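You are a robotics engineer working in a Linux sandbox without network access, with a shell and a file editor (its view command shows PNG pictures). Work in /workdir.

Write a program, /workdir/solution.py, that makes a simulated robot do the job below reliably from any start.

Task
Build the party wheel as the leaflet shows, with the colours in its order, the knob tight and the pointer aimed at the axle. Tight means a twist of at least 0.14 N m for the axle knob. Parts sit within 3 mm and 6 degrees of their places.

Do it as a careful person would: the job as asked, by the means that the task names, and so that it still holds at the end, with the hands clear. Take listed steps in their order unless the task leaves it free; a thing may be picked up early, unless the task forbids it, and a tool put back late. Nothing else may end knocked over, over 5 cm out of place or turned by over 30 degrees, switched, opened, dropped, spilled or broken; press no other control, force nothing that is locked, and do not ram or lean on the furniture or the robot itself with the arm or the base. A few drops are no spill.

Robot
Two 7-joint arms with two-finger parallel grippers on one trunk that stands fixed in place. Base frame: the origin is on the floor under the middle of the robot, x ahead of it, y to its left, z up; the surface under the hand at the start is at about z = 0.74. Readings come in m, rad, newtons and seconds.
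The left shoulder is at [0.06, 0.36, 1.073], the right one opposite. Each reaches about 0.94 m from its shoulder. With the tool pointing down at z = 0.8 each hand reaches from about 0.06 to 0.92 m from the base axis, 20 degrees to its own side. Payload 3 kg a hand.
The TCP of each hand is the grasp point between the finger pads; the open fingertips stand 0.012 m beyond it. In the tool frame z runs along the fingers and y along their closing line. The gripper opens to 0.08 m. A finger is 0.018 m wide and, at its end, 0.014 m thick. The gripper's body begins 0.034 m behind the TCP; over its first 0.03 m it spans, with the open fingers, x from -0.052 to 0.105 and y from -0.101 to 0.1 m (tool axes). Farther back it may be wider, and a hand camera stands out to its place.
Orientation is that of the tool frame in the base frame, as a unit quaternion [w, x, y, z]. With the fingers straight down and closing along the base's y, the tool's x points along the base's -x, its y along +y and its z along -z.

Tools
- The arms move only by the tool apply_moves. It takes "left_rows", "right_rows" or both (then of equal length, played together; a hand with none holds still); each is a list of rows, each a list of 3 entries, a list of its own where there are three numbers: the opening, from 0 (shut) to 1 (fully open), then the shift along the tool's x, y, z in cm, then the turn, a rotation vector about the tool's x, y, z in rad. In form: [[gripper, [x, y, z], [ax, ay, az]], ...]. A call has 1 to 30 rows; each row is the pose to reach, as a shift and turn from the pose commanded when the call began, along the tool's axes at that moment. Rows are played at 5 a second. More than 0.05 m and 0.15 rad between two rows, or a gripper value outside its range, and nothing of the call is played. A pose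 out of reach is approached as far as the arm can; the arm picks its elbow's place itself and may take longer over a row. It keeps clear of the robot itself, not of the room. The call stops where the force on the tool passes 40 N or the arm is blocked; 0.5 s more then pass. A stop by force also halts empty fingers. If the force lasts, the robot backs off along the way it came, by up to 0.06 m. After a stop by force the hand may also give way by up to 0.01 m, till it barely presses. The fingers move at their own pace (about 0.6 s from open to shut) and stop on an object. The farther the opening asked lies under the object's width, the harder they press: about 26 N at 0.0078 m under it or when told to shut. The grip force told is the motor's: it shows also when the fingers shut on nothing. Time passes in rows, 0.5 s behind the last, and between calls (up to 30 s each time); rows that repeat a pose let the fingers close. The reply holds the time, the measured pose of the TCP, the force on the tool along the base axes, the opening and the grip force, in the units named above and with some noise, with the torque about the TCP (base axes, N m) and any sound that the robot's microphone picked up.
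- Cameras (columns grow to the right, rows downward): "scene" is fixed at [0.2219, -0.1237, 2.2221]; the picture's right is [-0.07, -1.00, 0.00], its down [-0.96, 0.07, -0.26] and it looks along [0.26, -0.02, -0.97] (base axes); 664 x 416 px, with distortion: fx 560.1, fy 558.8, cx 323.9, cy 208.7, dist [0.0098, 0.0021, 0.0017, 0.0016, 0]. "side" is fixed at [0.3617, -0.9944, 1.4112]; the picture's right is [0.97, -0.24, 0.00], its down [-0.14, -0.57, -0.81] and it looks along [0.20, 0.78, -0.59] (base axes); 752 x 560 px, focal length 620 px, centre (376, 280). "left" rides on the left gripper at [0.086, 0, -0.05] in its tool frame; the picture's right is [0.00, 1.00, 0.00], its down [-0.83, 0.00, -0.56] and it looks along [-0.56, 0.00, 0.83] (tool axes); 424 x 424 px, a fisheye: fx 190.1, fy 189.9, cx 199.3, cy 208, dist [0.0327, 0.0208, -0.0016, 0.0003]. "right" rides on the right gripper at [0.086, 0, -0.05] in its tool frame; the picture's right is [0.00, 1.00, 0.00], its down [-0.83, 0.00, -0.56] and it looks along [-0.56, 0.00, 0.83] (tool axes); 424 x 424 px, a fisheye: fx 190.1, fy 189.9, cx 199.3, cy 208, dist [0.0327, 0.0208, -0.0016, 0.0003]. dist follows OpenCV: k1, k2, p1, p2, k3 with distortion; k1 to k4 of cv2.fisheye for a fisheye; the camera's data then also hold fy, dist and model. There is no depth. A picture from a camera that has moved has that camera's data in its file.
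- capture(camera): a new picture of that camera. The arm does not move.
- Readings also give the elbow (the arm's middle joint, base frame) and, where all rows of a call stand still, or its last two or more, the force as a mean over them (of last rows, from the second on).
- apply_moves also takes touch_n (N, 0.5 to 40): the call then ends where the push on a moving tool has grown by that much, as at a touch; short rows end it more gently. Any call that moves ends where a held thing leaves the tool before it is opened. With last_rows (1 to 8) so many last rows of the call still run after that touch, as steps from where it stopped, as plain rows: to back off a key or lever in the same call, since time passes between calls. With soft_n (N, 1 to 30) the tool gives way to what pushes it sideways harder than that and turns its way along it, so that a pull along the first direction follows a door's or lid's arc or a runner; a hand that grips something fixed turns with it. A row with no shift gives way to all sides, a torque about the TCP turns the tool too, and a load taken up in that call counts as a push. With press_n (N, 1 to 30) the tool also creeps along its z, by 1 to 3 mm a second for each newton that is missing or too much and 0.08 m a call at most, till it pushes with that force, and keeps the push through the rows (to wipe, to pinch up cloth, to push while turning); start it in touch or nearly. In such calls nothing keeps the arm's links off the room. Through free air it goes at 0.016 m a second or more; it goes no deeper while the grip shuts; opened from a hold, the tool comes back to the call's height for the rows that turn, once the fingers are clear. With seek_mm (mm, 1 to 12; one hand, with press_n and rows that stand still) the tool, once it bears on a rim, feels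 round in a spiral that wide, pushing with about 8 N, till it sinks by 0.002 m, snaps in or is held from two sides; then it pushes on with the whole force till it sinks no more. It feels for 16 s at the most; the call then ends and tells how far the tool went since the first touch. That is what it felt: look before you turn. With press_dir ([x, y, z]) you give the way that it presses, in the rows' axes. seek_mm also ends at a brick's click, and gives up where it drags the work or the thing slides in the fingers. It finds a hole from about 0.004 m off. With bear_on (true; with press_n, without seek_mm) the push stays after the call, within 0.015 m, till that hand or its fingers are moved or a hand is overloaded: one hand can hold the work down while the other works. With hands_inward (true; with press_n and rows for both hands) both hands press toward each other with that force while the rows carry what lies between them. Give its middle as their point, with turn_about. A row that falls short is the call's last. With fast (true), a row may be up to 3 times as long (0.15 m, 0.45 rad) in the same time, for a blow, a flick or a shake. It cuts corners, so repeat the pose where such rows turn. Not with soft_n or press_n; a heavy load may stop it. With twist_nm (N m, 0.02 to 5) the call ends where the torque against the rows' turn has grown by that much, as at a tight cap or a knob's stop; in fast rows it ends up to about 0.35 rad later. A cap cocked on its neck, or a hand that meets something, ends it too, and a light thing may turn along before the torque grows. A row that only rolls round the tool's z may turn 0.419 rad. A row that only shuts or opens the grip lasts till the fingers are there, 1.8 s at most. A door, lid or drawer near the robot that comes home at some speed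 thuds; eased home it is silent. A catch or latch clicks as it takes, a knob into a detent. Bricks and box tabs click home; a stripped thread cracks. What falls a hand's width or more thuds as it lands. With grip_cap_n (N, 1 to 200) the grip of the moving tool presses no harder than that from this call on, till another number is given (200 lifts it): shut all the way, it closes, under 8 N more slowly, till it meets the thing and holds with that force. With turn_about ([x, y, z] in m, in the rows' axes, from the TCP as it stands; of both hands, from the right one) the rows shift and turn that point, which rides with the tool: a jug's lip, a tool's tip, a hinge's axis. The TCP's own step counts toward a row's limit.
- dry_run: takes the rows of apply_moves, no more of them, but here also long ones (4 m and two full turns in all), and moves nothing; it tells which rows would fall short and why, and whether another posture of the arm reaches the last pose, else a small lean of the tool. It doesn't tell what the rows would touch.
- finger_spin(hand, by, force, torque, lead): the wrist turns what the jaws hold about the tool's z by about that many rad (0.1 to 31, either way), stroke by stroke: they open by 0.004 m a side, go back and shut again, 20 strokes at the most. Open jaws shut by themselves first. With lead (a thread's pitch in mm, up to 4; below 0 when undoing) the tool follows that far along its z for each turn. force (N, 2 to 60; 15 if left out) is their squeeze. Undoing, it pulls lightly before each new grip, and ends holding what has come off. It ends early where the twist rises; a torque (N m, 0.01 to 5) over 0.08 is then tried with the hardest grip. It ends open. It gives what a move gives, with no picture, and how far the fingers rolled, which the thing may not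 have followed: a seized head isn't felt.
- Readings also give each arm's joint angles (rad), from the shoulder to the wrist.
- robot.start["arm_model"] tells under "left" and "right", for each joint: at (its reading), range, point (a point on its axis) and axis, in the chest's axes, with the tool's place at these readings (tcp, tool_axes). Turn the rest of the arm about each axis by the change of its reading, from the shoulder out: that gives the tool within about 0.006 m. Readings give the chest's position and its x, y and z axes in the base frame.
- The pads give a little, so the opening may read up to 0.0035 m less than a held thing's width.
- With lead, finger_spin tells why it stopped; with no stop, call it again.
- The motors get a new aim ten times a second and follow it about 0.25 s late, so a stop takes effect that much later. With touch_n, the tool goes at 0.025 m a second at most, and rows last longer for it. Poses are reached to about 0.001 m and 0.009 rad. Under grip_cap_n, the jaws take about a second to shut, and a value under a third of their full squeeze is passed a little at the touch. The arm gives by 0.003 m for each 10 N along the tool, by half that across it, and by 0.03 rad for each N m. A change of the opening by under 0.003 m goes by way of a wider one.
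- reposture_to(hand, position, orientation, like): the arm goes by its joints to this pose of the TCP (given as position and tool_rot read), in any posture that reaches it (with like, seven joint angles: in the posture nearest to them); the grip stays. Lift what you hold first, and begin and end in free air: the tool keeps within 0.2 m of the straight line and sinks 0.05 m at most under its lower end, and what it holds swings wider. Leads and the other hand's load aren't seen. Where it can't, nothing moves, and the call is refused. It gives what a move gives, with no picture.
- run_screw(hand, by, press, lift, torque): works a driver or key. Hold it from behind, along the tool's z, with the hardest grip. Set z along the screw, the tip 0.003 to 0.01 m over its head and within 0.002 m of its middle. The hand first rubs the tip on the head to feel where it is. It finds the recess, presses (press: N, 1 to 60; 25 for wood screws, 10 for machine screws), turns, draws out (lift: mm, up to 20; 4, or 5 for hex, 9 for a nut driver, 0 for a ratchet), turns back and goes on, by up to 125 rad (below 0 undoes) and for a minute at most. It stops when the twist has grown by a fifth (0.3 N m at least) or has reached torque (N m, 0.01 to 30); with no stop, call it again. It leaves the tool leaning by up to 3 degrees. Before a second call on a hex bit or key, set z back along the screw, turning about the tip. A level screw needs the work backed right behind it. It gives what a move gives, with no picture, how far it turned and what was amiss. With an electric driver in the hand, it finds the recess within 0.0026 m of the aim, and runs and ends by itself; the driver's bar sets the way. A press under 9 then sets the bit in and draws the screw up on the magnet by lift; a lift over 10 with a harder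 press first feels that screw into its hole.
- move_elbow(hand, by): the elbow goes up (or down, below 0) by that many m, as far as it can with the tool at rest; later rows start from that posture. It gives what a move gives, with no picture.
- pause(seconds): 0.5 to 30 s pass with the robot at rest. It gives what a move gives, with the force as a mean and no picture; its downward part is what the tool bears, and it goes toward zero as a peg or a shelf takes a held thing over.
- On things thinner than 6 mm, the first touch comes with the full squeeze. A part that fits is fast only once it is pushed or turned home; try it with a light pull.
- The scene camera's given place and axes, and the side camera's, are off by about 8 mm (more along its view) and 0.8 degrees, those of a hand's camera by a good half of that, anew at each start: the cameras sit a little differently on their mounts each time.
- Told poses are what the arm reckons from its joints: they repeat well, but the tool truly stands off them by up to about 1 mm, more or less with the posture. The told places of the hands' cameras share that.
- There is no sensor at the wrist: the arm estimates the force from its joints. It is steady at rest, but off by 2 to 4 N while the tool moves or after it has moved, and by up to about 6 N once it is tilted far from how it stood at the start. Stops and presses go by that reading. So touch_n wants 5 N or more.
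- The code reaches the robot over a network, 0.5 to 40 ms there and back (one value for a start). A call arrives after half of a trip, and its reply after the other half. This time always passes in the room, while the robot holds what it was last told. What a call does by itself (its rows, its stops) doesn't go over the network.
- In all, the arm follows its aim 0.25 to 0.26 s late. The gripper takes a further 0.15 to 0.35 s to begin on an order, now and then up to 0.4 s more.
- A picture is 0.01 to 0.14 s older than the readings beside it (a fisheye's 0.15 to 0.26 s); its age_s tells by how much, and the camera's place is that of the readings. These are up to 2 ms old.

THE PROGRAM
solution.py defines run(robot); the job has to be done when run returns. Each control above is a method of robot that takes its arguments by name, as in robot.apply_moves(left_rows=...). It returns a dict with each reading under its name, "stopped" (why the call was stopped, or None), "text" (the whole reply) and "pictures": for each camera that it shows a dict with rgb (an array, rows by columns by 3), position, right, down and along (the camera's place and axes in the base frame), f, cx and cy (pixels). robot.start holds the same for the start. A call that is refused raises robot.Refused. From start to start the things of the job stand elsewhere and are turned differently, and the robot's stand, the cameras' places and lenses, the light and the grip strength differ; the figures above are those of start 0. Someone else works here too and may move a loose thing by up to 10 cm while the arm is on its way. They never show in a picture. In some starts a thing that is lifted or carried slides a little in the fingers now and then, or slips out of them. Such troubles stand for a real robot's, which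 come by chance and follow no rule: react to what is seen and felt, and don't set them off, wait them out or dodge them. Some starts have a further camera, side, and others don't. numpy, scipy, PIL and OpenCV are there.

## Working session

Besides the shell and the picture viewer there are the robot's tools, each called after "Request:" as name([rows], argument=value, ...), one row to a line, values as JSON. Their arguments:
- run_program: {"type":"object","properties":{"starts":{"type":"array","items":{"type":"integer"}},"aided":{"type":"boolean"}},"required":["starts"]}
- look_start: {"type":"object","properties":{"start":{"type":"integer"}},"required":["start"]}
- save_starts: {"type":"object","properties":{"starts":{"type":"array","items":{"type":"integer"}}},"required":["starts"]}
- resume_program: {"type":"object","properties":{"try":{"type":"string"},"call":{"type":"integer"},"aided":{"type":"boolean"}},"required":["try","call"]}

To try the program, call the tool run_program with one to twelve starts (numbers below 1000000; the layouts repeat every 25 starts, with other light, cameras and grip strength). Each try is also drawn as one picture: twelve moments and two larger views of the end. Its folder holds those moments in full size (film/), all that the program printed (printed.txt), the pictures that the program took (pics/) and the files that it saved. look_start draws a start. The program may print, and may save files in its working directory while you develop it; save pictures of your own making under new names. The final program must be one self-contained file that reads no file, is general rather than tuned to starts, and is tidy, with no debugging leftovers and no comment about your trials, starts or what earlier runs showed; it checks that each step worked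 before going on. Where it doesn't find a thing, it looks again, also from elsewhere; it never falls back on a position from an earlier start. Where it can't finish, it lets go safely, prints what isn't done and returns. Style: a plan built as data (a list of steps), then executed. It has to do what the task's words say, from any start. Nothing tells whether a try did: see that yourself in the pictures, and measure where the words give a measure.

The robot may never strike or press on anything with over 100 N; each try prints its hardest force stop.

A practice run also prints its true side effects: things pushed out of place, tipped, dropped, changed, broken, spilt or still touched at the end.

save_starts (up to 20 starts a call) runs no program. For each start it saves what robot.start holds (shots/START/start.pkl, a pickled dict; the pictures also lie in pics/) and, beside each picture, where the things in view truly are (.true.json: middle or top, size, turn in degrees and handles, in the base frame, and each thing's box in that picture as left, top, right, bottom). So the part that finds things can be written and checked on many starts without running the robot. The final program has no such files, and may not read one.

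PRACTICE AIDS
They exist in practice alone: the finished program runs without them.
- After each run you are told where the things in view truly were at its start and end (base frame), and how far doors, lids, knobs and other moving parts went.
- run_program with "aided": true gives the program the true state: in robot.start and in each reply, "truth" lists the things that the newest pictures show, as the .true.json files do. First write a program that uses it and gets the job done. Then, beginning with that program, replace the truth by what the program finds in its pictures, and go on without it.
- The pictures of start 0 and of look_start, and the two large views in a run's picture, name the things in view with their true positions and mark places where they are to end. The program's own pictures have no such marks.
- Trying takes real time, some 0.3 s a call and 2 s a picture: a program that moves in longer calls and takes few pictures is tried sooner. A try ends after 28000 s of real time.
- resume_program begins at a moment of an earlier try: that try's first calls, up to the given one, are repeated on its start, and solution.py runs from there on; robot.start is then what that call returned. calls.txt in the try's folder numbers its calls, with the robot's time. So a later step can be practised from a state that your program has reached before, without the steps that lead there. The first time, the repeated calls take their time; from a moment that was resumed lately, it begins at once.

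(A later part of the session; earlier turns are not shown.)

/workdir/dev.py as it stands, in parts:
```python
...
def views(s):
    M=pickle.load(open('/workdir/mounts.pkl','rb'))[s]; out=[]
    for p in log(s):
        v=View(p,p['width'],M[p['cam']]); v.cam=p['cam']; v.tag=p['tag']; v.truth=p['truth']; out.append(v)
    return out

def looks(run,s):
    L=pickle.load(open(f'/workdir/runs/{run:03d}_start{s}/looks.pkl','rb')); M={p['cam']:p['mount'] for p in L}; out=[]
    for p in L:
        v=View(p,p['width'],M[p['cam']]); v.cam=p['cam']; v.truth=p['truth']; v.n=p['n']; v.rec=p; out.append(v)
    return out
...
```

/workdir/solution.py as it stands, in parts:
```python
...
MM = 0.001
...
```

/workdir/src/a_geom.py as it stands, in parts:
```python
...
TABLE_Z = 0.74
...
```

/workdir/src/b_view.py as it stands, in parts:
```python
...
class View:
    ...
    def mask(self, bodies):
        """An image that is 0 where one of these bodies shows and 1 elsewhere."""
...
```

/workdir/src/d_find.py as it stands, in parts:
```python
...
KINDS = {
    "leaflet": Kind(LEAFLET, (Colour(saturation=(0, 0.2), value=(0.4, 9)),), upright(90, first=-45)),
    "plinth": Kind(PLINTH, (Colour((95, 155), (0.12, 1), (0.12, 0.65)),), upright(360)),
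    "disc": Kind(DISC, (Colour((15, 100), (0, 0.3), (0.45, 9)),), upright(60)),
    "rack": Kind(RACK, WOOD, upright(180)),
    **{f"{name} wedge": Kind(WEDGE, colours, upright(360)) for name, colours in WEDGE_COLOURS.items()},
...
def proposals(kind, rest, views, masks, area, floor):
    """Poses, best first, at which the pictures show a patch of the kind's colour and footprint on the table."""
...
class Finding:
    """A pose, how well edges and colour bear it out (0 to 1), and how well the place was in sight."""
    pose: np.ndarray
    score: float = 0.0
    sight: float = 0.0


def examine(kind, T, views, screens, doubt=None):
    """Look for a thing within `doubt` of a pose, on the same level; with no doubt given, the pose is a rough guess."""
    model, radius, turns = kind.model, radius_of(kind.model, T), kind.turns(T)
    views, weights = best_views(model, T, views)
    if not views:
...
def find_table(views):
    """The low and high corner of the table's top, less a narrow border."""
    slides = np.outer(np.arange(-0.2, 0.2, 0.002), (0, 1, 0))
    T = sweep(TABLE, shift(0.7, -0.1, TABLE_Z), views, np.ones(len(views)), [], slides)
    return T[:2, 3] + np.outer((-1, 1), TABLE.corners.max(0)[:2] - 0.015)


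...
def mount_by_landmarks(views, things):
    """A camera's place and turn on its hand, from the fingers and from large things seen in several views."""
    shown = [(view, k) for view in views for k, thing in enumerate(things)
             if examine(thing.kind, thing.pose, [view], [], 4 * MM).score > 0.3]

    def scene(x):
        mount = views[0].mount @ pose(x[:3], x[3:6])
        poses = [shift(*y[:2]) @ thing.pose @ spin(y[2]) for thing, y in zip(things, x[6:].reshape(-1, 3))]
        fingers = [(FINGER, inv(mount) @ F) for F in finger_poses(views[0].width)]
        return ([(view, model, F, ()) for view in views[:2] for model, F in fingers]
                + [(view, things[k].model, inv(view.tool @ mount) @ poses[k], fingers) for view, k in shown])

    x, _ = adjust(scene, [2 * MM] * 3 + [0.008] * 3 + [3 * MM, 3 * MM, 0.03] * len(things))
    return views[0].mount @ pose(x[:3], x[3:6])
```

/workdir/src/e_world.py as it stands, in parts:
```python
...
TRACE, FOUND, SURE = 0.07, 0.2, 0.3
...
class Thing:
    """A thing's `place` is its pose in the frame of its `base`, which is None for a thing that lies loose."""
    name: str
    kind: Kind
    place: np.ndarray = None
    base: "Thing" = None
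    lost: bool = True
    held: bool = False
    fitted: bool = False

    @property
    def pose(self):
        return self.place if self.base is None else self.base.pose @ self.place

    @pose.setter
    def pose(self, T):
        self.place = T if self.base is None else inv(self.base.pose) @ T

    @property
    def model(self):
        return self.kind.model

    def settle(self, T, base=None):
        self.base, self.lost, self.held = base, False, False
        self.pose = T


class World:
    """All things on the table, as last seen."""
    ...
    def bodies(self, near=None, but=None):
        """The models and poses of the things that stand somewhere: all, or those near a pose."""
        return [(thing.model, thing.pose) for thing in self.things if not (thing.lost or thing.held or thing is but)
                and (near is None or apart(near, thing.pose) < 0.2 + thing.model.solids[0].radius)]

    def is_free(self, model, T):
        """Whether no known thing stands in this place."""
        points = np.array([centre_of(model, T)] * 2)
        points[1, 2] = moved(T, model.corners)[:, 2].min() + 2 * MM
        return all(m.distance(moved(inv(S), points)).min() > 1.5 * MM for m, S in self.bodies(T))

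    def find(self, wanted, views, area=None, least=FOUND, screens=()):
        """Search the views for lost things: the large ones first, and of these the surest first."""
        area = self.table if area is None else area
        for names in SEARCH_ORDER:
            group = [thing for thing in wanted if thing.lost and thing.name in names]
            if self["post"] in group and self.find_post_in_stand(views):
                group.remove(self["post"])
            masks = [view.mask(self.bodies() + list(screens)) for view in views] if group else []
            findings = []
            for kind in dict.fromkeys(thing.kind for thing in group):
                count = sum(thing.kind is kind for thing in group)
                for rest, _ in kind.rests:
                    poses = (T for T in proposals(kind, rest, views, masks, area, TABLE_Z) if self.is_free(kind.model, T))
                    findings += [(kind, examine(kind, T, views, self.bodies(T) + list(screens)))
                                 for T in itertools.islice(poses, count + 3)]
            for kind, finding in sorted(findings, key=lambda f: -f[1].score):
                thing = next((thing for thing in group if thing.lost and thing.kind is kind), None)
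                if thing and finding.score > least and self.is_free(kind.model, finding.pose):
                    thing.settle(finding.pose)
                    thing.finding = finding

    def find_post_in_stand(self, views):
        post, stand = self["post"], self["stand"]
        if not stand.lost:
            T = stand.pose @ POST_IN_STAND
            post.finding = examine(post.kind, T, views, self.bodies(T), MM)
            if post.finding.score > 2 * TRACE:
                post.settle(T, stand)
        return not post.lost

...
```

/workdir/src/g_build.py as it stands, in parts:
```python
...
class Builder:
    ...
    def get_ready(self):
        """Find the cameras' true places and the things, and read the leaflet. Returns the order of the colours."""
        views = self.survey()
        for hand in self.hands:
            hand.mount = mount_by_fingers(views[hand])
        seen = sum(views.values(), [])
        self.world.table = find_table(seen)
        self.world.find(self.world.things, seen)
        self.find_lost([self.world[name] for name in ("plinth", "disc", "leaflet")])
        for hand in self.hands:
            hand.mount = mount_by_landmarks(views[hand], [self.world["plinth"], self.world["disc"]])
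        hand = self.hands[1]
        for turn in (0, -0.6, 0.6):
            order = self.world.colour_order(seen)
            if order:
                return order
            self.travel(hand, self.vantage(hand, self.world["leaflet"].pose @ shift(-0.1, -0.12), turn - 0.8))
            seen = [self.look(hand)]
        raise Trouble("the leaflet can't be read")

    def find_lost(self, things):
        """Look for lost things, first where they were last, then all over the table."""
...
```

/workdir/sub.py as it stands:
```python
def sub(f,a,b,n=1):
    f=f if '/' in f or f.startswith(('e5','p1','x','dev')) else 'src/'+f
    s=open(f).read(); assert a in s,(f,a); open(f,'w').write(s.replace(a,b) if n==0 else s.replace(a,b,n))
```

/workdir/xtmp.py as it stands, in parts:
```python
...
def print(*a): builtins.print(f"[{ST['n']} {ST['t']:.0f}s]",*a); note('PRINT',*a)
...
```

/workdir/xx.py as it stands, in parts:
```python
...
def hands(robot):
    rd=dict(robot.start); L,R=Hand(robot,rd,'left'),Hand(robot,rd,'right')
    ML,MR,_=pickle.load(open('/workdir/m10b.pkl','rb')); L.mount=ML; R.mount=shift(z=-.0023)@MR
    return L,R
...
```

```bash
cd /workdir && cat xlog.py dev.py e5.py p1.py sub.py; ls runs
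```

```text
# ================================================================ practice logging
import pickle, traceback, builtins
np.set_printoptions(suppress=True,precision=1,linewidth=220)
DET=open('detail.txt','w'); LOOKS=[]; ST=dict(n=0,t=0,truth=[],pic=None,B=None)
NAME={'plinth':'wheel plinth','disc':'wheel disc','ring':'bearing ring','washer':'hub washer','peg':'wheel peg'}
def note(*a): builtins.print(f"[{ST['n']} {ST['t']:.0f}s]",*a,file=DET,flush=True)
def print(*a): builtins.print(f"[{ST['n']} {ST['t']:.0f}s]",*a); note('PRINT',*a)
_call=Hand.call
def call(self,control,**k):
    if control!='dry_run': ST['n']+=1
    r=_call(self,control,**k); ST['t']=r.get('time',ST['t'])
    if 'truth' in r: ST['truth']=r['truth']
    if control=='capture': ST['pic']=r['pictures'][self.name]
    elif control=='dry_run':
        if 'fall short' in r['text']: note('    dry',r['text'][:260].replace('\n',' | '))
    else:
        rows=k.get(self.name+'_rows',[]); extra=[l for l in r['text'].split('\n') if not l.startswith(('left_','right_','chest','time','stops so far','left joints','right joints'))]
        note('    ',self.name[0],control if control!='apply_moves' else len(rows),{a:b for a,b in k.items() if 'rows' not in a and a!='hand'} or '',1000*(self.tool[:3,3]-TABLE_Z*UP),'F',self.reading('contact_force'),'w %.1f'%(1000*self.width),'q',np.degrees(self.reading('joint angles')).round().astype(int),' | '.join(extra)[:300])
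    return r
Hand.call=call
def mid(t,T): return moved(T,(t.model.corners.min(0)+t.model.corners.max(0))/2)
def verr(t,T=None):
    T=t.pose if T is None else T
    c=[x for x in ST['truth'] if x['name']==NAME.get(t.name,t.name)]
    if not c: return ''
    x=min(c,key=lambda x:np.linalg.norm(mid(t,T)-x['centre'])); return f"err{1000*(mid(t,T)-x['centre'])} tilt {x['tilt']}"
def snap(W): return [(t.name,None if t.place is None else t.pose.copy(),t.lost,t.held,t.fitted,t.base and t.base.name) for t in W.things]
_hl=Hand.look
def hl(self):
    v=_hl(self); B=ST['B']; g=B.grasp
    LOOKS.append(dict(ST['pic'],n=ST['n'],cam=self.name,width=self.width,mount=self.mount,truth=ST['truth'],world=snap(B.world),table=B.world.table,held=g and (g.thing.name,g.hand.name,g.grip.copy())))
    return v
Hand.look=hl
def wrapm(cls,name,after=None,before=None):
    f=getattr(cls,name)
    def g(self,*a,**k):
        b=before(self,*a,**k) if before else None
        r=f(self,*a,**k)
        if after: after(self,r,b,*a,**k)
        return r
    setattr(cls,name,g)
def after_look(B,v,b,hand,exact=()):
    ch=[]
    for t,o in zip(B.world.things,b):
        if t.place is None or o[1] is None or t.held: continue
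        d=apart(t.pose,o[1])
        if t in exact or (d>0.003 and t.base is None) or t.lost!=o[2]: ch.append(f"{t.name} s{SC.get(t,-1):.2f} d{1000*d:.1f}/{np.degrees(wrap(yaw_of(t.pose)-yaw_of(o[1]))):.1f}{' LOST' if t.lost else ''} {verr(t)}")
        if d>0.02 and t.base is None: print('moved',t.name,round(1000*d),verr(t))
    note('  look',hand.name,'; '.join(ch))
SC={}
_ex=World.track
def track(self,view,exact=(),screens=()):
    SC.clear(); global examine
    e=examine
    def ex(kind,T,*a,**k):
        r=e(kind,T,*a,**k)
        for t in self.things:
            if t.kind is kind and t.place is not None and np.allclose(t.pose,T): SC.setdefault(t,r.score)
        return r
    examine=ex
    try: return _ex(self,view,exact,screens)
    finally: examine=e
World.track=track
wrapm(Builder,'look',after_look,lambda B,*a,**k: snap(B.world))
wrapm(Builder,'choose',lambda B,g,b,*a: note('CHOOSE',g.thing.name,g.hand.name,'at',1000*g.thing.pose[:2,3],'lean %.0f roll %.0f cost %.1f slack %.3f'%(np.degrees(np.arcsin((g.thing.pose@g.grip)[2,0])),np.degrees(ROLL_MIDDLE+g.hand.split(g.thing.pose@g.grip)[5]),g.cost,g.hand.slack(g.thing.pose@g.grip)),'TOW' if g.towing else 'RELAY' if g.relay is not None else ''))
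def after_hold(B,r,b,*a):
    g=B.grasp; D=b@inv(g.grip); D=inv(b)@g.grip; A,C=inv(b),inv(g.grip); m=g.thing.model.solids[0].middle
    note('  hold',1000*(moved(C,m)-moved(A,m)),np.degrees(turn_of(C@inv(A))),verr(g.thing,g.hand.tool@C))
wrapm(Builder,'measure_hold',after_hold,lambda B,*a: B.grasp.grip.copy())
wrapm(Builder,'sits',lambda B,r,b,t,*a: note('  SITS',t.name,r,'%.2f'%B.finding.score,1000*(B.finding.pose-t.pose)[:3,3],verr(t)))
wrapm(Builder,'insert',lambda B,r,b,*a: note('  insert',r))
def after_ready(B,r,b):
    note('ready',r,[(h.name,1000*(inv(NOMINAL_MOUNT)@h.mount)[:3,3],np.degrees(turn_of(inv(NOMINAL_MOUNT)@h.mount)).round(2).tolist()) for h in B.hands],'lost',[t.name for t in B.world.things if t.lost])
wrapm(Builder,'get_ready',after_ready)
wrapm(Builder,'__init__',lambda B,*a: ST.update(B=B))
_run=run
def run(robot):
    t0=time.process_time()
    try: _run(robot)
    except Exception:
        print(traceback.format_exc()[-1200:])
    finally:
        print('cpu',round(time.process_time()-t0)); pickle.dump(LOOKS,open('looks.pkl','wb'))
import numpy as np, cv2, pickle, glob
from PIL import Image
np.set_printoptions(suppress=True,linewidth=200,precision=3)
for f in sorted(glob.glob('/workdir/src/[a-w]_*.py')): exec(compile(open(f).read(),f,'exec'))
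from cam import load, start, truth
def draw(view,items,box=None,k=4,pad=18):
    """items: (model, T_cam, screens)"""
    P=[Sight(view,m,T,sc,most=400).lines(T)[0] for m,T,sc in items]
    A=np.concatenate(P)
    if box is None:
        if not len(A): A=np.array([[200,200.]])
        c=(A.min(0)+A.max(0))/2; r=(A.max(0)-A.min(0)).max()/2+pad
        box=(c[0]-r,c[1]-r,2*r)
    S=k if k>20 else int(box[2]*k); s=S/box[2]
    M=np.array([[s,0,-box[0]*s],[0,s,-box[1]*s]])
    im=cv2.warpAffine(np.clip(view.rgb*1.25,0,255).astype(np.uint8),M,(S,S),flags=cv2.INTER_CUBIC)
    for p in A:
        q=(p-box[:2])*s; cv2.circle(im,(int(round(q[0]*8)),int(round(q[1]*8))),6,(0,255,255),-1,cv2.LINE_AA,3)
    return im
def sheet(ims,name,cols=4,labels=None):
    h=max(i.shape[0] for i in ims); w=max(i.shape[1] for i in ims)
    W=np.zeros((h*((len(ims)+cols-1)//cols),w*cols,3),np.uint8)
    for i,im in enumerate(ims):
        im=np.ascontiguousarray(im)
        if labels: cv2.putText(im,str(labels[i]),(4,16),0,0.5,(255,255,0),1,cv2.LINE_AA)
        W[(i//cols)*h:(i//cols)*h+im.shape[0],(i%cols)*w:(i%cols)*w+im.shape[1]]=im
    Image.fromarray(W).save(name)
def topview(view,T,half,res):
    g=np.arange(-half,half,res); X,Y=np.meshgrid(g,-g)
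    P=moved(T,np.dstack([X,Y,0*X])*MM)
    uv=view.pixels(P).astype(np.float32)
    return np.clip(cv2.remap(view.rgb,uv,None,cv2.INTER_CUBIC)*1.25,0,255).astype(np.uint8)
def gridim(im,half,res,step=10):
    im=im.copy(); o=im.copy()
    for v in np.arange(-(half//step)*step,half,step):
        p=int(round((v+half)/res)); c=(255,255,255) if v else (255,0,0)
        cv2.line(o,(p,0),(p,len(im)),c,1); cv2.line(o,(0,p),(len(im),p),c,1)
    return cv2.addWeighted(im,0.75,o,0.25,0)
def coarse(view,model,T,r=10,yaws=(0,),step=1.0,screens=()):
    best=(-1,T); O=grid(r*MM,step*MM)
    for a in yaws:
        s,_=search(view,model,T@spin(a),O,screens)
        if s.max()>best[0]: best=(s.max(),pose(O[s.argmax()])@T@spin(a))
    return best
def aff(t,s):
    A=np.diag([*s,1.0]); A[:3,3]=np.array(t)*MM; return A
def rounded(l,w,h,r,at=(0,0),z0=0,**k):
    pts=[]
    for a in np.radians([0,22.5,45,67.5,90]):
        for z in (z0+h-r+r*np.sin(a),z0+r-r*np.sin(a)):
            for c in oblong(l-2*r,w-2*r,at):
                for b in np.radians([0,30,60,90]): pts.append([*(c+np.sign(c-at)*r*np.cos(a)*np.array([np.cos(b),np.sin(b)])),z])
    return Solid(np.round(pts,6),**k)
def line_only(line):
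    m=Model([prism(oblong(.01,.01),-50,-49.99,weight=0)],[line]); return m
def shape_fit(V,T0,pieces,mount_free=False,reaches=(4,3,2,1.5,1.5),pose_spread=(3,3,0.001,.05),mount0=None):
    """pieces: name -> (model, [placements], spread of tx,ty,tz,sx,sy,sz (sy<0: tied to sx)), scale about z=0 of model"""
    names=list(pieces); sp=[*(np.array(pose_spread[:3])*MM),pose_spread[3]]+([.005]*3+[.008]*3 if mount_free else [1e-9]*6)
    for n in names: sp+=[max(abs(v),1e-9) for v in pieces[n][2]]
    m0=V[0].mount if mount0 is None else mount0
    def parts(x):
        T=shift(*x[:3])@T0@spin(x[3]); out=[]
        for k,n in enumerate(names):
            y=x[10+6*k:16+6*k].copy()
            if pieces[n][2][4]<0: y[4]=y[3]
            for P in pieces[n][1]: out.append((pieces[n][0],T@P@aff(y[:3],1+y[3:])))
        return T,out
    def scene(x):
        M=m0@pose(x[4:7],x[7:10]); T,out=parts(x); E=[]
        for v in V:
            C=inv(v.tool@M); W=[(m,C@A) for m,A in out]
            F=[(FINGER,inv(M)@f) for f in finger_poses(v.width)] if 'FINGER' in globals() else []
            E+=[(v,m,A,[w for w in W if w[1] is not A]+F) for m,A in W]
        return E
    x,s=adjust(scene,sp,reaches)
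    T,out=parts(x); M=m0@pose(x[4:7],x[7:10])
    print('pose',(T[:3,3]*1000).round(2),np.degrees(yaw_of(T)).round(2),'mount',((inv(NOMINAL_MOUNT)@M)[:3,3]*1000).round(2),np.degrees(turn_of(inv(NOMINAL_MOUNT)@M)).round(3),'support',np.mean(s).round(3))
    for k,n in enumerate(names):
        y=x[10+6*k:16+6*k].copy()
        if pieces[n][2][4]<0: y[4]=y[3]
        m=pieces[n][0]; pts=m.points[m.rim_weight>0] if m.solids[0].weight==0 else m.corners
        c=moved(pieces[n][1][0]@aff(y[:3],1+y[3:]),pts)*1000
        print('  ',n,'min',c.min(0).round(2),'max',c.max(0).round(2),'size',(c.max(0)-c.min(0)).round(2),'mid',((c.max(0)+c.min(0))/2).round(2))
    E=scene(x); n=len(out)
    return T,M,[[(e[1],e[2],e[3]) for e in E[i*n:(i+1)*n]] for i in range(len(V))]
def log(s): return pickle.load(open(glob.glob(f'/workdir/runs/01[4-6]_start{s}/log.pkl')[0],'rb'))

def views(s):
    M=pickle.load(open('/workdir/mounts.pkl','rb'))[s]; out=[]
    for p in log(s):
        v=View(p,p['width'],M[p['cam']]); v.cam=p['cam']; v.tag=p['tag']; v.truth=p['truth']; out.append(v)
    return out

def looks(run,s):
    L=pickle.load(open(f'/workdir/runs/{run:03d}_start{s}/looks.pkl','rb')); M={p['cam']:p['mount'] for p in L}; out=[]
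    for p in L:
        v=View(p,p['width'],M[p['cam']]); v.cam=p['cam']; v.truth=p['truth']; v.n=p['n']; v.rec=p; out.append(v)
    return out
def world_at(v):
    W=World(); W.table=v.rec['table']; S=v.rec['world']
    for order in (None,'plinth','stand','disc'):
        for t,(name,T,lost,held,fitted,base) in zip(W.things,S):
            if T is not None and base==order: t.settle(T,W[base] if base else None); t.lost,t.held,t.fitted=lost,held,fitted
    return W
def at(L,n): return next(v for v in L if v.n>=n)
def show(v,W,k=2,only=None):
    C=inv(v.camera); items=[(t.model,C@t.pose,()) for t in W.things if t.place is not None and not t.lost and not t.held and (only is None or t.name in only)]
    h=v.rec['held']
    if h and h[1]==v.cam: items.append((KINDS[h[0]].model,C@v.tool@inv(h[2]),()))
    return draw(v,items,box=(0,0,424),k=k)
from dev import *
import sys
NAME={'plinth':'wheel plinth','disc':'wheel disc','ring':'bearing ring','washer':'hub washer','peg':'wheel peg'}
def truths(V):
    T={}
    for v in V:
        for t in v.truth: T[(t['name'],tuple(t['centre']))]=t
    return list(T.values())
def one(s):
    V=[v for v in views(s) if v.tag=='survey']; TR=truths(V); rows=[]; t0=time.time()
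    W=World(); W.table=find_table(V); W.find(W.things,V); order=W.colour_order(V) if not W['leaflet'].lost else None
    for t in W.things:
        if t.lost: rows.append((s,t.name,999,0,0,None,np.zeros((150,150,3),np.uint8))); continue
        tr=[x for x in TR if x['name']==NAME.get(t.name,t.name)]; m=t.model
        err=min(np.linalg.norm(moved(t.pose,(m.corners.min(0)+m.corners.max(0))/2)[:2]-x['centre'][:2]) for x in tr)*1e3 if tr else 0
        v=best_views(m,t.pose,V)[0]
        im=draw(v[0],[(m,inv(v[0].camera)@t.pose,())],k=150,pad=10) if v else np.zeros((150,150,3),np.uint8)
        nxt=0
        if t.name in('pointer','knob') or t is W['peg']:
            e=Thing(t.name,t.kind); W.find([e],V,least=0); nxt=0 if e.lost else e.finding.score
        rows.append((s,t.name,err,t.finding.score,nxt,t.pose,im))
    print(s,round(time.time()-t0),W.table[1,1].round(2),''.join(c[0] for c in order or '?'),end='; ',flush=True)
    return rows
if __name__=='__main__':
    from multiprocessing import Pool
    cv2.setNumThreads(1)
    S=[int(a) for a in sys.argv[1:]] or range(100,125)
    R=sum(Pool(2).map(one,S,1),[]); pickle.dump(R,open('found.pkl','wb')); print()
    for name in KINDS:
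        r=[x for x in R if x[1]==name]
        print(f'{name:13s} err',np.round(np.median([x[2] for x in r]),1),[(x[0],int(x[2])) for x in r if x[2]>3],'low',[(x[0],round(float(x[3]),2)) for x in sorted(r,key=lambda x:x[3])[:3]],'med',np.median([x[3] for x in r]).round(2),'next',np.round(max(x[4] for x in r),2))
"""planner test with a kinematic stand-in"""
from dev import *
import sys
ST=pickle.load(open('shots/0/start.pkl','rb'))
import builtins
def print(*a,**k):
    builtins.print(*a,**k)
import dev; dev.SEEN=set()
def once(x):
    if x not in dev.SEEN: dev.SEEN.add(x); builtins.print('   !',x)
dev.print=once
class Fake:
    class Refused(Exception): pass
    def __init__(s):
        s.start={k:v for k,v in ST.items() if k!='pictures'}; s.r=dict(s.start); s.t=0; s.B=None; s.notes=[]
    def T(s,n):
        w,x,y,z=s.r[n+'_tool_rot']; return pose(s.r[n+'_position'],Rotation.from_quat([x,y,z,w]).as_rotvec())
    def apply_moves(s,left_rows=None,right_rows=None,**k):
        for n,rows in (('left',left_rows),('right',right_rows)):
            if rows:
                T0=s.T(n); last=np.eye(4)
                for g,p,a in rows:
                    S=pose(np.array(p)/100,a); d=inv(last)@S; last=S
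                    if np.linalg.norm(d[:3,3])>0.0501 or np.linalg.norm(turn_of(d))>0.1501: raise s.Refused(f'row too long {d[:3,3]} {turn_of(d)}')
                T=T0@S; x,y,z,w=Rotation.from_matrix(T[:3,:3]).as_quat(); s.r[n+'_position']=T[:3,3].tolist(); s.r[n+'_tool_rot']=[w,x,y,z]
                s.r[n+'_width']=g*0.08 if g>0 else s.w; s.t+=0.5+0.2*len(rows)
        return dict(s.r,stopped=None,time=s.t)
    def dry_run(s,**k): return dict(text='every row is in reach')
def layout(s,f='found.pkl'):
    W=World(); rows=[r for r in pickle.load(open(f,'rb')) if r[0]==s]
    for t,r in zip(W.things,rows):
        if r[5] is not None: t.settle(r[5])
    if apart(W['post'].pose,W['stand'].pose)<.003: W['post'].settle(W['post'].pose,W['stand'])
    return W
def one(s):
    R=Fake(); B=Builder(R); B.world=layout(s); t0=time.process_time(); out=[]
    B.look=lambda *a,**k: None; B.measure_hold=lambda v: None; B.sits=lambda *a: True; B.screw=lambda st: True
    def fl(T):
        for t in B.world.things: t.lost=False
    B.find_lost=fl
    def choose(step,things):
        t=time.process_time(); g=Builder.choose(B,step,things); R.w=g.width; T=g.thing.pose@g.grip; q=g.hand.split(T)
        lean=np.degrees(np.arcsin(T[2,0]))
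        out.append(f"{g.thing.name.split()[0][:4]}:{g.hand.name[0]}{lean:+.0f}/{g.cost:.1f}{'T' if g.towing else 'R' if g.relay is not None else ''}{'L' if tilt_of(g.thing.pose)>1 else ''}"+(f'({time.process_time()-t:.0f}s)' if time.process_time()-t>4 else '')); return g
    B.choose=choose
    try:
        for step in build_plan(['blue','orange','green','purple','red','yellow']): B.carry_out(step)
    except Trouble as e: out.append(f'FAILED {e}')
    print(s,f'sim {R.t:.0f} cpu {time.process_time()-t0:.0f}',' '.join(o for o in out if '-v' in sys.argv or not (o[-1].isdigit() and o.split(':')[-1][1:4] in('+0/','-0/') and float(o.split('/')[1])<1.5)),flush=True)
if __name__=='__main__':
    from multiprocessing import Pool
    S=[int(a) for a in sys.argv[1:] if a.isdigit()] or range(100,125)
    Pool(2).map(one,S,1)
def sub(f,a,b,n=1):
    f=f if '/' in f or f.startswith(('e5','p1','x','dev')) else 'src/'+f
    s=open(f).read(); assert a in s,(f,a); open(f,'w').write(s.replace(a,b) if n==0 else s.replace(a,b,n))
003_start0
004_start0
005_start10
006_start23
007_start10
008_start10
009_start10
010_start10
011_start10
012_start10
013_start10
014_start100
014_start101
014_start102
014_start103
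015_start104
015_start105
015_start106
015_start107
015_start108
015_start109
015_start111
015_start112
015_start113
015_start115
015_start117
015_start118
016_start110
016_start114
016_start116
016_start119
016_start120
016_start121
016_start122
016_start123
016_start124
017_start110
018_start105
018_start111
018_start112
018_start124
```

```bash
cd /workdir && cat > q1.py <<'EOF'
from dev import *
L=looks(18,124)[:10]
W=World(); W.table=find_table(L); t0=time.time()
W.find([t for t in W.things if t.name!='peg'],L)
print(time.time()-t0)
kind=KINDS['peg']; masks=[v.mask(W.bodies()) for v in L]
tr={tuple(t['centre']) for v in L for t in v.truth if t['name']=='wheel peg'}
print(tr)
for rest,_ in kind.rests:
    P=[T for T in proposals(kind,rest,L,masks,W.table,TABLE_Z) if W.is_free(kind.model,T)]
    print(len(P))
    for T in P[:25]:
        f=examine(kind,T,L,W.bodies(T))
        print(T[:2,3],f.pose[:2,3],'%.2f %.2f'%(f.score,f.sight),'%.0f'%(1000*min(np.linalg.norm(f.pose[:2,3]-np.array(c)[:2]) for c in tr)))
EOF
OMP_NUM_THREADS=1 python q1.py
```

```text
28.570833444595337
{(0.743, -0.094, 0.756), (0.711, -0.119, 0.756), (0.744, 0.042, 0.756), (0.674, 0.336, 0.756), (0.684, -0.168, 0.756), (0.625, 0.413, 0.756)}
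20
[0.626 0.411] [0.625 0.411] 0.53 0.77 2
[0.744 0.039] [0.743 0.042] 0.33 0.72 1
[0.674 0.335] [0.674 0.335] 0.57 0.81 1
[ 0.742 -0.095] [ 0.743 -0.094] 0.42 0.77 0
[ 0.682 -0.169] [ 0.683 -0.169] 0.41 0.82 2
[ 0.71  -0.119] [ 0.712 -0.122] 0.29 0.82 3
[1.044 0.113] [1.047 0.12 ] 0.19 0.26 313
[0.904 0.137] [0.896 0.133] 0.01 0.38 177
[0.878 0.137] [0.866 0.13 ] 0.06 0.35 150
[1.06  0.045] [1.062 0.053] 0.00 0.23 318
[1.076 0.073] [1.07  0.065] -0.00 0.23 327
[1.024 0.121] [1.046 0.12 ] 0.28 0.28 312
[0.93  0.139] [0.924 0.134] -0.00 0.46 202
[1.032 0.043] [1.028 0.043] -0.04 0.20 284
[1.068 0.099] [1.063 0.108] 0.13 0.19 326
[1.04  0.075] [1.045 0.076] 0.02 0.25 302
[0.954 0.137] [0.961 0.133] -0.00 0.36 235
[0.978 0.137] [0.978 0.13 ] -0.00 0.32 250
[1.048 0.029] [1.04  0.028] -0.00 0.23 297
[1.054 0.069] [1.059 0.079] 0.02 0.24 317
25
[0.644 0.412] [0.634 0.438] 0.14 0.72 27
[ 1.057 -0.005] [1.012 0.004] 0.10 0.19 271
[1.062 0.083] [1.028 0.098] 0.10 0.20 290
[0.69  0.349] [0.678 0.358] 0.16 0.76 23
[1.056 0.067] [1.038 0.069] 0.21 0.26 295
[0.731 0.051] [0.749 0.069] 0.18 0.68 27
[1.039 0.079] [1.037 0.094] 0.08 0.26 298
[1.101 0.017] [1.056 0.022] 0.03 0.22 313
[ 0.729 -0.108] [ 0.751 -0.067] 0.23 0.72 28
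[1.065 0.113] [1.057 0.117] 0.19 0.20 322
[ 0.7   -0.153] [ 0.68  -0.143] 0.19 0.77 25
[ 0.699 -0.105] [ 0.712 -0.143] 0.15 0.76 24
[1.044 0.053] [1.037 0.059] 0.23 0.24 294
[1.057 0.007] [1.036 0.053] 0.16 0.23 292
[1.105 0.03 ] [1.105 0.083] 0.13 0.22 363
[0.932 0.151] [0.896 0.14 ] 0.09 0.45 181
[1.098 0.07 ] [1.075 0.104] 0.00 0.00 337
[1.086 0.038] [1.086 0.039] 0.02 0.23 342
[0.875 0.12 ] [0.864 0.138] 0.21 0.51 154
[ 1.084 -0.004] [1.041 0.015] -0.00 0.22 298
[1.079 0.059] [1.086 0.038] 0.03 0.22 342
[ 0.597 -0.062] [ 0.616 -0.067] 0.29 0.29 109
[0.985 0.151] [0.975 0.121] 0.00 0.30 244
[ 0.745 -0.095] [ 0.742 -0.089] 0.09 0.73 5
[0.962 0.155] [0.928 0.136] 0.01 0.35 206
```

```bash
cd /workdir && cat > xtmp.py <<'EOF'
from sub import sub
sub('d_find.py','''    sight: float = 0.0

''','''    sight: float = 0.0

    @property
    def certainty(self):
        return self.score * min(1.0, self.sight / 0.55)

''')
sub('e_world.py','key=lambda f: -f[1].score)','key=lambda f: -f[1].certainty)')
sub('e_world.py','''                    thing.finding = finding
''','''                    thing.certainty = finding.certainty
''')
sub('e_world.py','''            post.finding = examine(post.kind, T, views, self.bodies(T), MM)
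            if post.finding.score > 2 * TRACE:
                post.settle(T, stand)
''','''            if examine(post.kind, T, views, self.bodies(T), MM).score > 2 * TRACE:
                post.settle(T, stand)
''')
sub('e_world.py','''    fitted: bool = False
''','''    fitted: bool = False
    certainty: float = 1.0
''')
sub('g_build.py','''        self.world.find(self.world.things, seen)
        self.find_lost([self.world[name] for name in ("plinth", "disc", "leaflet")])
        for hand in self.hands:
            hand.mount = mount_by_landmarks(views[hand], [self.world["plinth"], self.world["disc"]])
        hand = self.hands[1]
''','''        landmarks = [self.world["plinth"], self.world["disc"]]
        self.world.find(landmarks, seen)
        self.find_lost(landmarks)
        for hand in self.hands:
            hand.mount = mount_by_landmarks(views[hand], landmarks)
        self.world.find(self.world.things, seen)
        self.find_lost([self.world["leaflet"]])
        hand = self.hands[1]
''')
sub('d_find.py','''    return views[0].mount @ pose(x[:3], x[3:6])''','''    mount = views[0].mount @ pose(x[:3], x[3:6])
    for view in views:
        view.mount = mount
    return mount''')
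EOF
python xtmp.py && grep -n "past_fingers\|cached_property" src/b_view.py && ./mk.sh xlog.py && python -c "import ast;ast.parse(open('solution.py').read())"
```

```text
80:    @cached_property
89:    @cached_property
94:    @cached_property
111:    @cached_property
112:    def past_fingers(self):
120:        return detail * self.covers(inside) * sample(self.past_fingers, pixels), pixels
```

Request:
run_program(starts=[110,101], aided=true)

```text
start 110: the program ran to its end; ended at 551 s after 351 calls; force stops 0; side effects: none; picture: runs/019_start110/film.png
truly, at the start (base frame, m): wheel plinth middle [0.484, -0.144, 0.78], turned 165.0 degrees; bearing ring middle [0.661, -0.105, 0.745], turned -73.0 degrees; wheel disc middle [0.567, 0.254, 0.758], turned -44.0 degrees; red wedge middle [0.496, -0.453, 0.751], turned -91.0 degrees; wheel peg middle [0.83, 0.212, 0.756], turned -113.0 degrees; yellow wedge middle [0.608, -0.304, 0.751], turned -11.0 degrees; wheel peg middle [0.837, 0.417, 0.756], turned 97.0 degrees; blue wedge middle [0.624, -0.402, 0.751], turned -16.0 degrees; wheel peg middle [0.799, -0.073, 0.756], turned -59.0 degrees; orange wedge middle [0.501, -0.301, 0.751], turned 9.0 degrees; wheel peg middle [0.734, -0.001, 0.756], turned -93.0 degrees; green wedge middle [0.734, -0.371, 0.751], turned -2.0 degrees; wheel peg middle [0.914, 0.206, 0.756], turned -27.0 degrees; purple wedge middle [0.832, -0.518, 0.751], turned -135.0 degrees; wheel peg middle [0.62, 0.087, 0.756], turned -17.0 degrees; hub washer middle [0.543, 0.049, 0.744], turned 48.0 degrees
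truly, at the end (base frame, m): wheel plinth middle [0.484, -0.144, 0.78], turned 165.0 degrees; bearing ring middle [0.513, -0.152, 0.763], turned -42.0 degrees; wheel disc middle [0.513, -0.152, 0.786], turned -77.0 degrees; red wedge middle [0.527, -0.106, 0.788], turned 163.0 degrees; wheel peg middle [0.83, 0.212, 0.756], turned -113.0 degrees; yellow wedge middle [0.48, -0.117, 0.788], turned -138.0 degrees; wheel peg middle [0.837, 0.417, 0.756], turned 97.0 degrees; blue wedge middle [0.466, -0.163, 0.788], turned -77.0 degrees; wheel peg middle [0.799, -0.073, 0.756], turned -59.0 degrees; orange wedge middle [0.499, -0.198, 0.788], turned -17.0 degrees; wheel peg middle [0.734, -0.001, 0.756], turned -93.0 degrees; green wedge middle [0.545, -0.187, 0.788], turned 43.0 degrees; wheel peg middle [0.914, 0.206, 0.756], turned -27.0 degrees; purple wedge middle [0.559, -0.142, 0.788], turned 103.0 degrees; wheel peg middle [0.588, -0.075, 0.746], turned -4.0 degrees; hub washer middle [0.543, 0.049, 0.744], turned 48.0 degrees
[201 347s] pegs into the rim: the peg does not sit right
[210 365s] pegs into the rim: the fingers did not close on the peg as they should
[217 377s] pegs into the rim: the fingers did not close on the peg as they should
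[224 388s] pegs into the rim: the fingers did not close on the peg as they should
[231 399s] pegs into the rim: the fingers did not close on the peg as they should
[238 410s] pegs into the rim: the fingers did not close on the peg as they should
[245 421s] pegs into the rim: the fingers did not close on the peg as they should
[252 433s] pegs into the rim: the fingers did not close on the peg as they should
[259 444s] pegs into the rim: the fingers did not close on the peg as they should
[266 456s] pegs into the rim: the fingers did not close on the peg as they should
[273 468s] pegs into the rim: the fingers did not close on the peg as they should
[280 479s] pegs into the rim: the fingers did not close on the peg as they should
[287 490s] pegs into the rim: the fingers did not close on the peg as they should
[294 501s] pegs into the rim: the fingers did not close on the peg as they should
[301 512s] pegs into the rim: the fingers did not close on the peg as they should
[308 524s] pegs into the rim: the fingers did not close on the peg as they should
[315 535s] pegs into the rim: the fingers did not close on the peg as they should
[322 547s] pegs into the rim: the fingers did not close on the peg as they should
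[322 547s] Stopped: the fingers did not close on the peg as they should. Not done: pegs into the rim; washer onto the axle; knob screwed tight; post into the socket; pointer onto the post.
[324 551s] cpu 124

start 101: the program ran to its end; ended at 798 s after 376 calls; force stops 0; side effects: none; picture: runs/019_start101/film.png
truly, at the start (base frame, m): wheel plinth middle [0.436, -0.175, 0.78], turned 146.0 degrees; bearing ring middle [0.75, -0.082, 0.745], turned 53.0 degrees; wheel disc middle [0.498, 0.118, 0.758], turned 66.0 degrees; red wedge middle [0.651, -0.4, 0.751], turned 167.0 degrees; wheel peg middle [0.839, -0.119, 0.756], turned 179.0 degrees; yellow wedge middle [0.481, -0.408, 0.751], turned -104.0 degrees; wheel peg middle [0.703, 0.236, 0.756], turned -32.0 degrees; blue wedge middle [0.711, -0.498, 0.751], turned 19.0 degrees; wheel peg middle [0.857, 0.191, 0.756], turned 114.0 degrees; orange wedge middle [0.556, -0.537, 0.751], turned 69.0 degrees; wheel peg middle [0.635, -0.188, 0.756], turned -130.0 degrees; green wedge middle [0.687, -0.603, 0.751], turned 174.0 degrees; wheel peg middle [0.738, -0.214, 0.756], turned 16.0 degrees; purple wedge middle [0.657, -0.724, 0.751], turned 115.0 degrees; wheel peg middle [0.702, 0.161, 0.756], turned 83.0 degrees; hub washer middle [0.798, -0.211, 0.744], turned 62.0 degrees
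truly, at the end (base frame, m): wheel plinth middle [0.434, -0.175, 0.78], turned 146.0 degrees; bearing ring middle [0.46, -0.193, 0.763], turned 94.0 degrees; wheel disc middle [0.459, -0.192, 0.786], turned 22.0 degrees; red wedge middle [0.49, -0.153, 0.788], turned 142.0 degrees; wheel peg middle [0.387, -0.135, 0.793], turned 99.0 degrees; yellow wedge middle [0.442, -0.147, 0.788], turned -158.0 degrees; wheel peg middle [0.446, -0.283, 0.793], turned -75.0 degrees; blue wedge middle [0.412, -0.186, 0.788], turned -98.0 degrees; wheel peg middle [0.531, -0.249, 0.793], turned 121.0 degrees; orange wedge middle [0.43, -0.23, 0.788], turned -38.0 degrees; wheel peg middle [0.545, -0.158, 0.793], turned -93.0 degrees; green wedge middle [0.477, -0.237, 0.788], turned 21.0 degrees; wheel peg middle [0.374, -0.226, 0.793], turned 23.0 degrees; purple wedge middle [0.506, -0.199, 0.788], turned 82.0 degrees; wheel peg middle [0.472, -0.101, 0.793], turned 39.0 degrees; hub washer middle [0.46, -0.193, 0.808], turned 69.0 degrees
[203 347s] pegs into the rim: the peg does not sit right
[354 791s] The party wheel is built.
[356 798s] cpu 76
```

View /workdir/runs/019_start101/film.png

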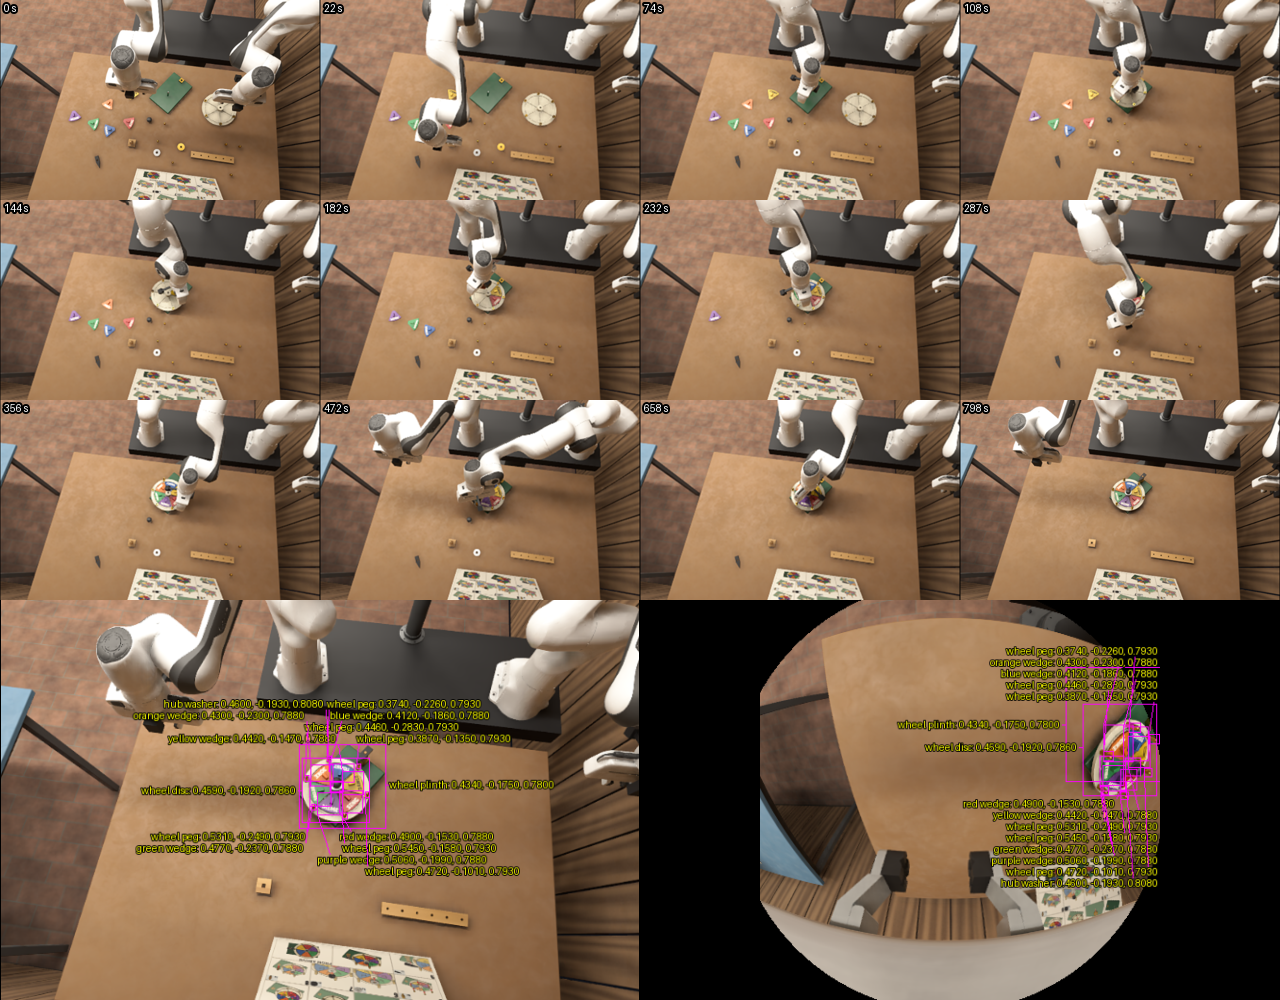

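```bash
cd /workdir && sed -n '/CHOOSE peg/,$p' runs/019_start110/detail.txt | head -50 | cut -c1-230
```

```text
[161 273s] CHOOSE peg right at [620.6  88.9] lean 0 roll 51 cost 0.1 slack 0.081 
[162 279s]      r 14  [620.3  88.6  76.1] F [ 0.1  1.3 -2.5] w 25.5 q [ 20  52  24  83 -25  51 -38] 
[163 279s]   look right peg s0.59 d0.7/0.0 err[0.3 1.3 0.3] tilt 0; peg s0.34 d3.9/0.0 err[-2.2 -4.1  0.3] tilt 0
[164 281s]      r 2  [620.   88.   62.2] F [-0.2  1.  -3.9] w 25.5 q [ 20  53  24  83 -25  49 -38] 
[165 283s]      r 8 {'touch_n': 10} [621.   88.8  26.8] F [-0.7  1.  -2.5] w 25.5 q [ 21  57  22  81 -26  47 -38] 
[166 284s]      r 1  [621.1  88.9  27. ] F [-1.   2.2 -2.6] w 11.0 q [ 21  57  22  81 -26  47 -38] 
[167 286s]      r 4  [619.6  87.9  76.9] F [ 0.3  1.  -1.5] w 10.6 q [ 20  51  24  84 -24  50 -38] 
[168 288s]      r 9  [ 534.1 -241.9  129.2] F [ 0.8 -0.3 -1.6] w 10.6 q [ -9  11  22 140  -9  30 -38] 
[169 288s]   look right plinth s-1.00 d0.6/0.1 err[-0.5 -0.7  0. ] tilt 0; disc s0.61 d0.4/0.1 err[ 0.2 -0.6  0. ] tilt 0; washer s0.49 d4.0/0.0 err[ 0. -5.  0.] tilt 0
[169 288s]   hold [0.9 0.1 0.2] [-0.   0.1 -0. ] err[ 0.5 -0.4 12. ] tilt 2
[170 291s]      r 4  [ 535.9 -240.    79.6] F [ 0.2  0.5 -3.2] w 10.6 q [ -7  19  19 139 -14  24 -34] 
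[171 291s]   look right plinth s-1.00 d1.1/0.1 err[-0.2  0.3  0. ] tilt 0; disc s0.58 d1.1/-0.4 err[0.4 0.4 0. ] tilt 0
[171 291s]   hold [ 2.3  0.1 -0.1] [0.  0.8 0. ] err[-0.4 -1.8 12.5] tilt 2
[172 292s]      r 2  [ 536.3 -238.8   79.1] F [-0.4 -1.9 -2.3] w 10.6 q [ -7  19  19 139 -14  23 -34] 
[173 293s]      r 2  [ 536.6 -238.5   78. ] F [ 0.  -1.7 -1. ] w 10.6 q [ -6  20  19 138 -14  23 -34] 
[174 295s]      r 8 {'touch_n': 6} [ 536.3 -238.7   73.4] F [-0.5 -0.4 -2.1] w 10.6 q [ -6  20  18 139 -16  22 -33] stopped in row 6 (right hand): the force on the tool changed by as much as was asked; the commanded pose now lies 
[175 312s]      r 2 {'press_n': 6, 'seek_mm': 3, 'press_dir': [0.013180961366629997, 0.005113269514079356, 0.9999000533714996]} [ 536.8 -241.7   69.7] F [0.1 2.  4.6] w 10.6 q [ -6  21  17 139 -16  21 -33] the right tool went sinc
[176 313s]      r 4 {'touch_n': 6} [ 536.6 -241.9   69.8] F [-0.4  1.5 -0.1] w 10.6 q [ -6  21  18 139 -16  21 -35] stopped in row 3 (right hand): the force on the tool changed by as much as was asked; the commanded pose now lies 
[176 313s]   insert False
[177 315s]      r 5  [ 536.2 -243.   101. ] F [ 0.4  1.4 -1.6] w 10.6 q [ -8  16  20 140 -12  25 -37] 
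[178 317s]      r 6  [580.7 -85.8 129.4] F [0.5 1.8 0.8] w 10.6 q [  1  26  27 119 -17  38 -49] 
[179 317s]   look right plinth s-1.00 d1.5/-0.3 err[ 0.5 -1.1  0. ] tilt 0; disc s0.24 d1.7/0.9 err[ 1.1 -0.1  0. ] tilt 0; washer s0.40 d3.5/0.0 err[ 1.4 -1.7  0. ] tilt 0
[179 317s]   hold [ 0.5 -0.   0.1] [0. 0. 0.] err[ 0.7 -3.7  8.1] tilt 5
[180 319s]      r 4  [581.2 -85.9  81.6] F [-0.5  0.2  2.8] w 10.6 q [  3  32  24 118 -21  34 -47] 
[181 319s]   look right plinth s-1.00 d0.9/-0.3 err[ 0.1 -1.9  0. ] tilt 0; disc s0.33 d1.1/0.4 err[ 0.7 -2.2 -1. ] tilt 2
[181 319s]   hold [-0.5 -0.1  0.1] [-0. -0. -0.] err[ 1.  -2.8  8.8] tilt 5
[182 321s]      r 2  [580.1 -85.9  81.3] F [0.2 1.1 7.4] w 10.6 q [  3  32  24 118 -22  33 -48] 
[183 322s]      r 2  [579.5 -86.6  80.9] F [ 0.3  0.7 10. ] w 10.6 q [  3  32  24 118 -22  34 -48] 
[184 323s]      r 2  [579.4 -87.9  79.7] F [-0.6 -2.  13.7] w 10.6 q [  3  32  24 119 -22  33 -47] 
[185 325s]      r 9 {'touch_n': 6} [578.7 -87.5  72.9] F [ 0.   1.4 -1.2] w 11.0 q [  3  33  23 118 -22  33 -47] stopped in row 6 (right hand): the force on the tool changed by as much as was asked; the commanded pose now lies on 
[186 328s]      r 2 {'press_n': 6, 'seek_mm': 3, 'press_dir': [0.012740407937100228, 0.0013062468806605589, 0.9999179844990703]} [576.6 -87.8  66.5] F [-0.1  1.1  0.5] w 11.0 q [  4  33  23 118 -23  33 -47] the right tool went sin
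[187 329s]      r 2 {'touch_n': 6} [576.8 -88.1  66.2] F [0.2 0.9 1. ] w 11.0 q [  4  33  23 118 -23  33 -47] stopped in row 2 (right hand): the force on the tool changed by as much as was asked; the commanded pose now lies on the
[187 329s]   insert False
[188 331s]      r 5  [576.9 -87.9  97.1] F [ 1.5  1.4 -2.5] w 11.0 q [  2  30  25 119 -20  36 -48] 
[189 332s]      r 2  [579.3 -86.5 129.3] F [-0.3  0.9 -2.2] w 11.0 q [  1  26  27 119 -18  39 -50] 
[190 332s]   look right plinth s-1.00 d1.6/0.6 err[ 0.6 -0.5  0. ] tilt 0; disc s0.32 d2.0/2.3 err[ 1.4 -0.4  0. ] tilt 0
[190 332s]   hold [-0.2  0.2 -0. ] [-0.  0. -0.] err[ 0.  -2.7  0.6] tilt 17
[191 334s]      r 4  [577.1 -83.2  80.1] F [-0.7  0.8 -1.3] w 11.0 q [  3  32  25 118 -22  34 -49] 
[192 334s]   look right plinth s-1.00 d0.3/0.1 err[ 0.6 -0.2  0. ] tilt 0; disc s0.48 d0.4/0.1 err[1.4 0.  0. ] tilt 0
[192 334s]   hold [-0.1  0.   0.1] [-0.  -0.1 -0. ] err[ 0.  -2.2  0.5] tilt 17
[193 336s]      r 2  [576.6 -81.8  78.7] F [0.4 0.1 0.2] w 11.0 q [  3  32  24 118 -22  33 -49] 
[194 337s]      r 2  [577.5 -81.5  78.8] F [ 0.1  0.2 -1.1] w 11.0 q [  3  32  25 118 -22  34 -49] 
[195 338s]      r 2  [577.1 -82.6  78.9] F [ 1.3  0.4 -0.3] w 11.0 q [  3  32  24 118 -22  34 -49] 
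[196 340s]      r 9 {'touch_n': 6} [577.5 -82.5  73.7] F [2.3 1.3 0.7] w 11.0 q [  3  33  24 118 -22  33 -49] stopped in row 6 (right hand): the force on the tool changed by as much as was asked; the commanded pose now lies on the
[197 344s]      r 2 {'press_n': 6, 'seek_mm': 3, 'press_dir': [0.014140141401414164, 0.00022000220002215028, 0.9998999989999899]} [579.6 -81.2  63.1] F [-1.5  0.8  0.4] w 11.0 q [  4  34  23 117 -23  32 -48] the right tool went si
[198 344s]      r 1 {'touch_n': 6} [579.6 -81.2  63.1] F [-1.   0.8  0.4] w 11.0 q [  4  34  23 117 -23  32 -48] 
[198 344s]   insert True
[199 345s]      r 1  [579.5 -81.2  62. ] F [-0.6  0.7 -0.1] w 25.8 q [  4  35  23 117 -23  32 -48] 
[200 347s]      r 4  [579.4 -80.7 112.4] F [ 0.1  1.1 -0.7] w 25.8 q [  2  28  27 118 -19  37 -51] 
[201 347s]   look right plinth s-1.00 d0.8/-0.3 err[-0.2 -0.3  0. ] tilt 0; disc s0.34 d0.9/-4.2 err[ 0.6 -0.3  0. ] tilt 0
```

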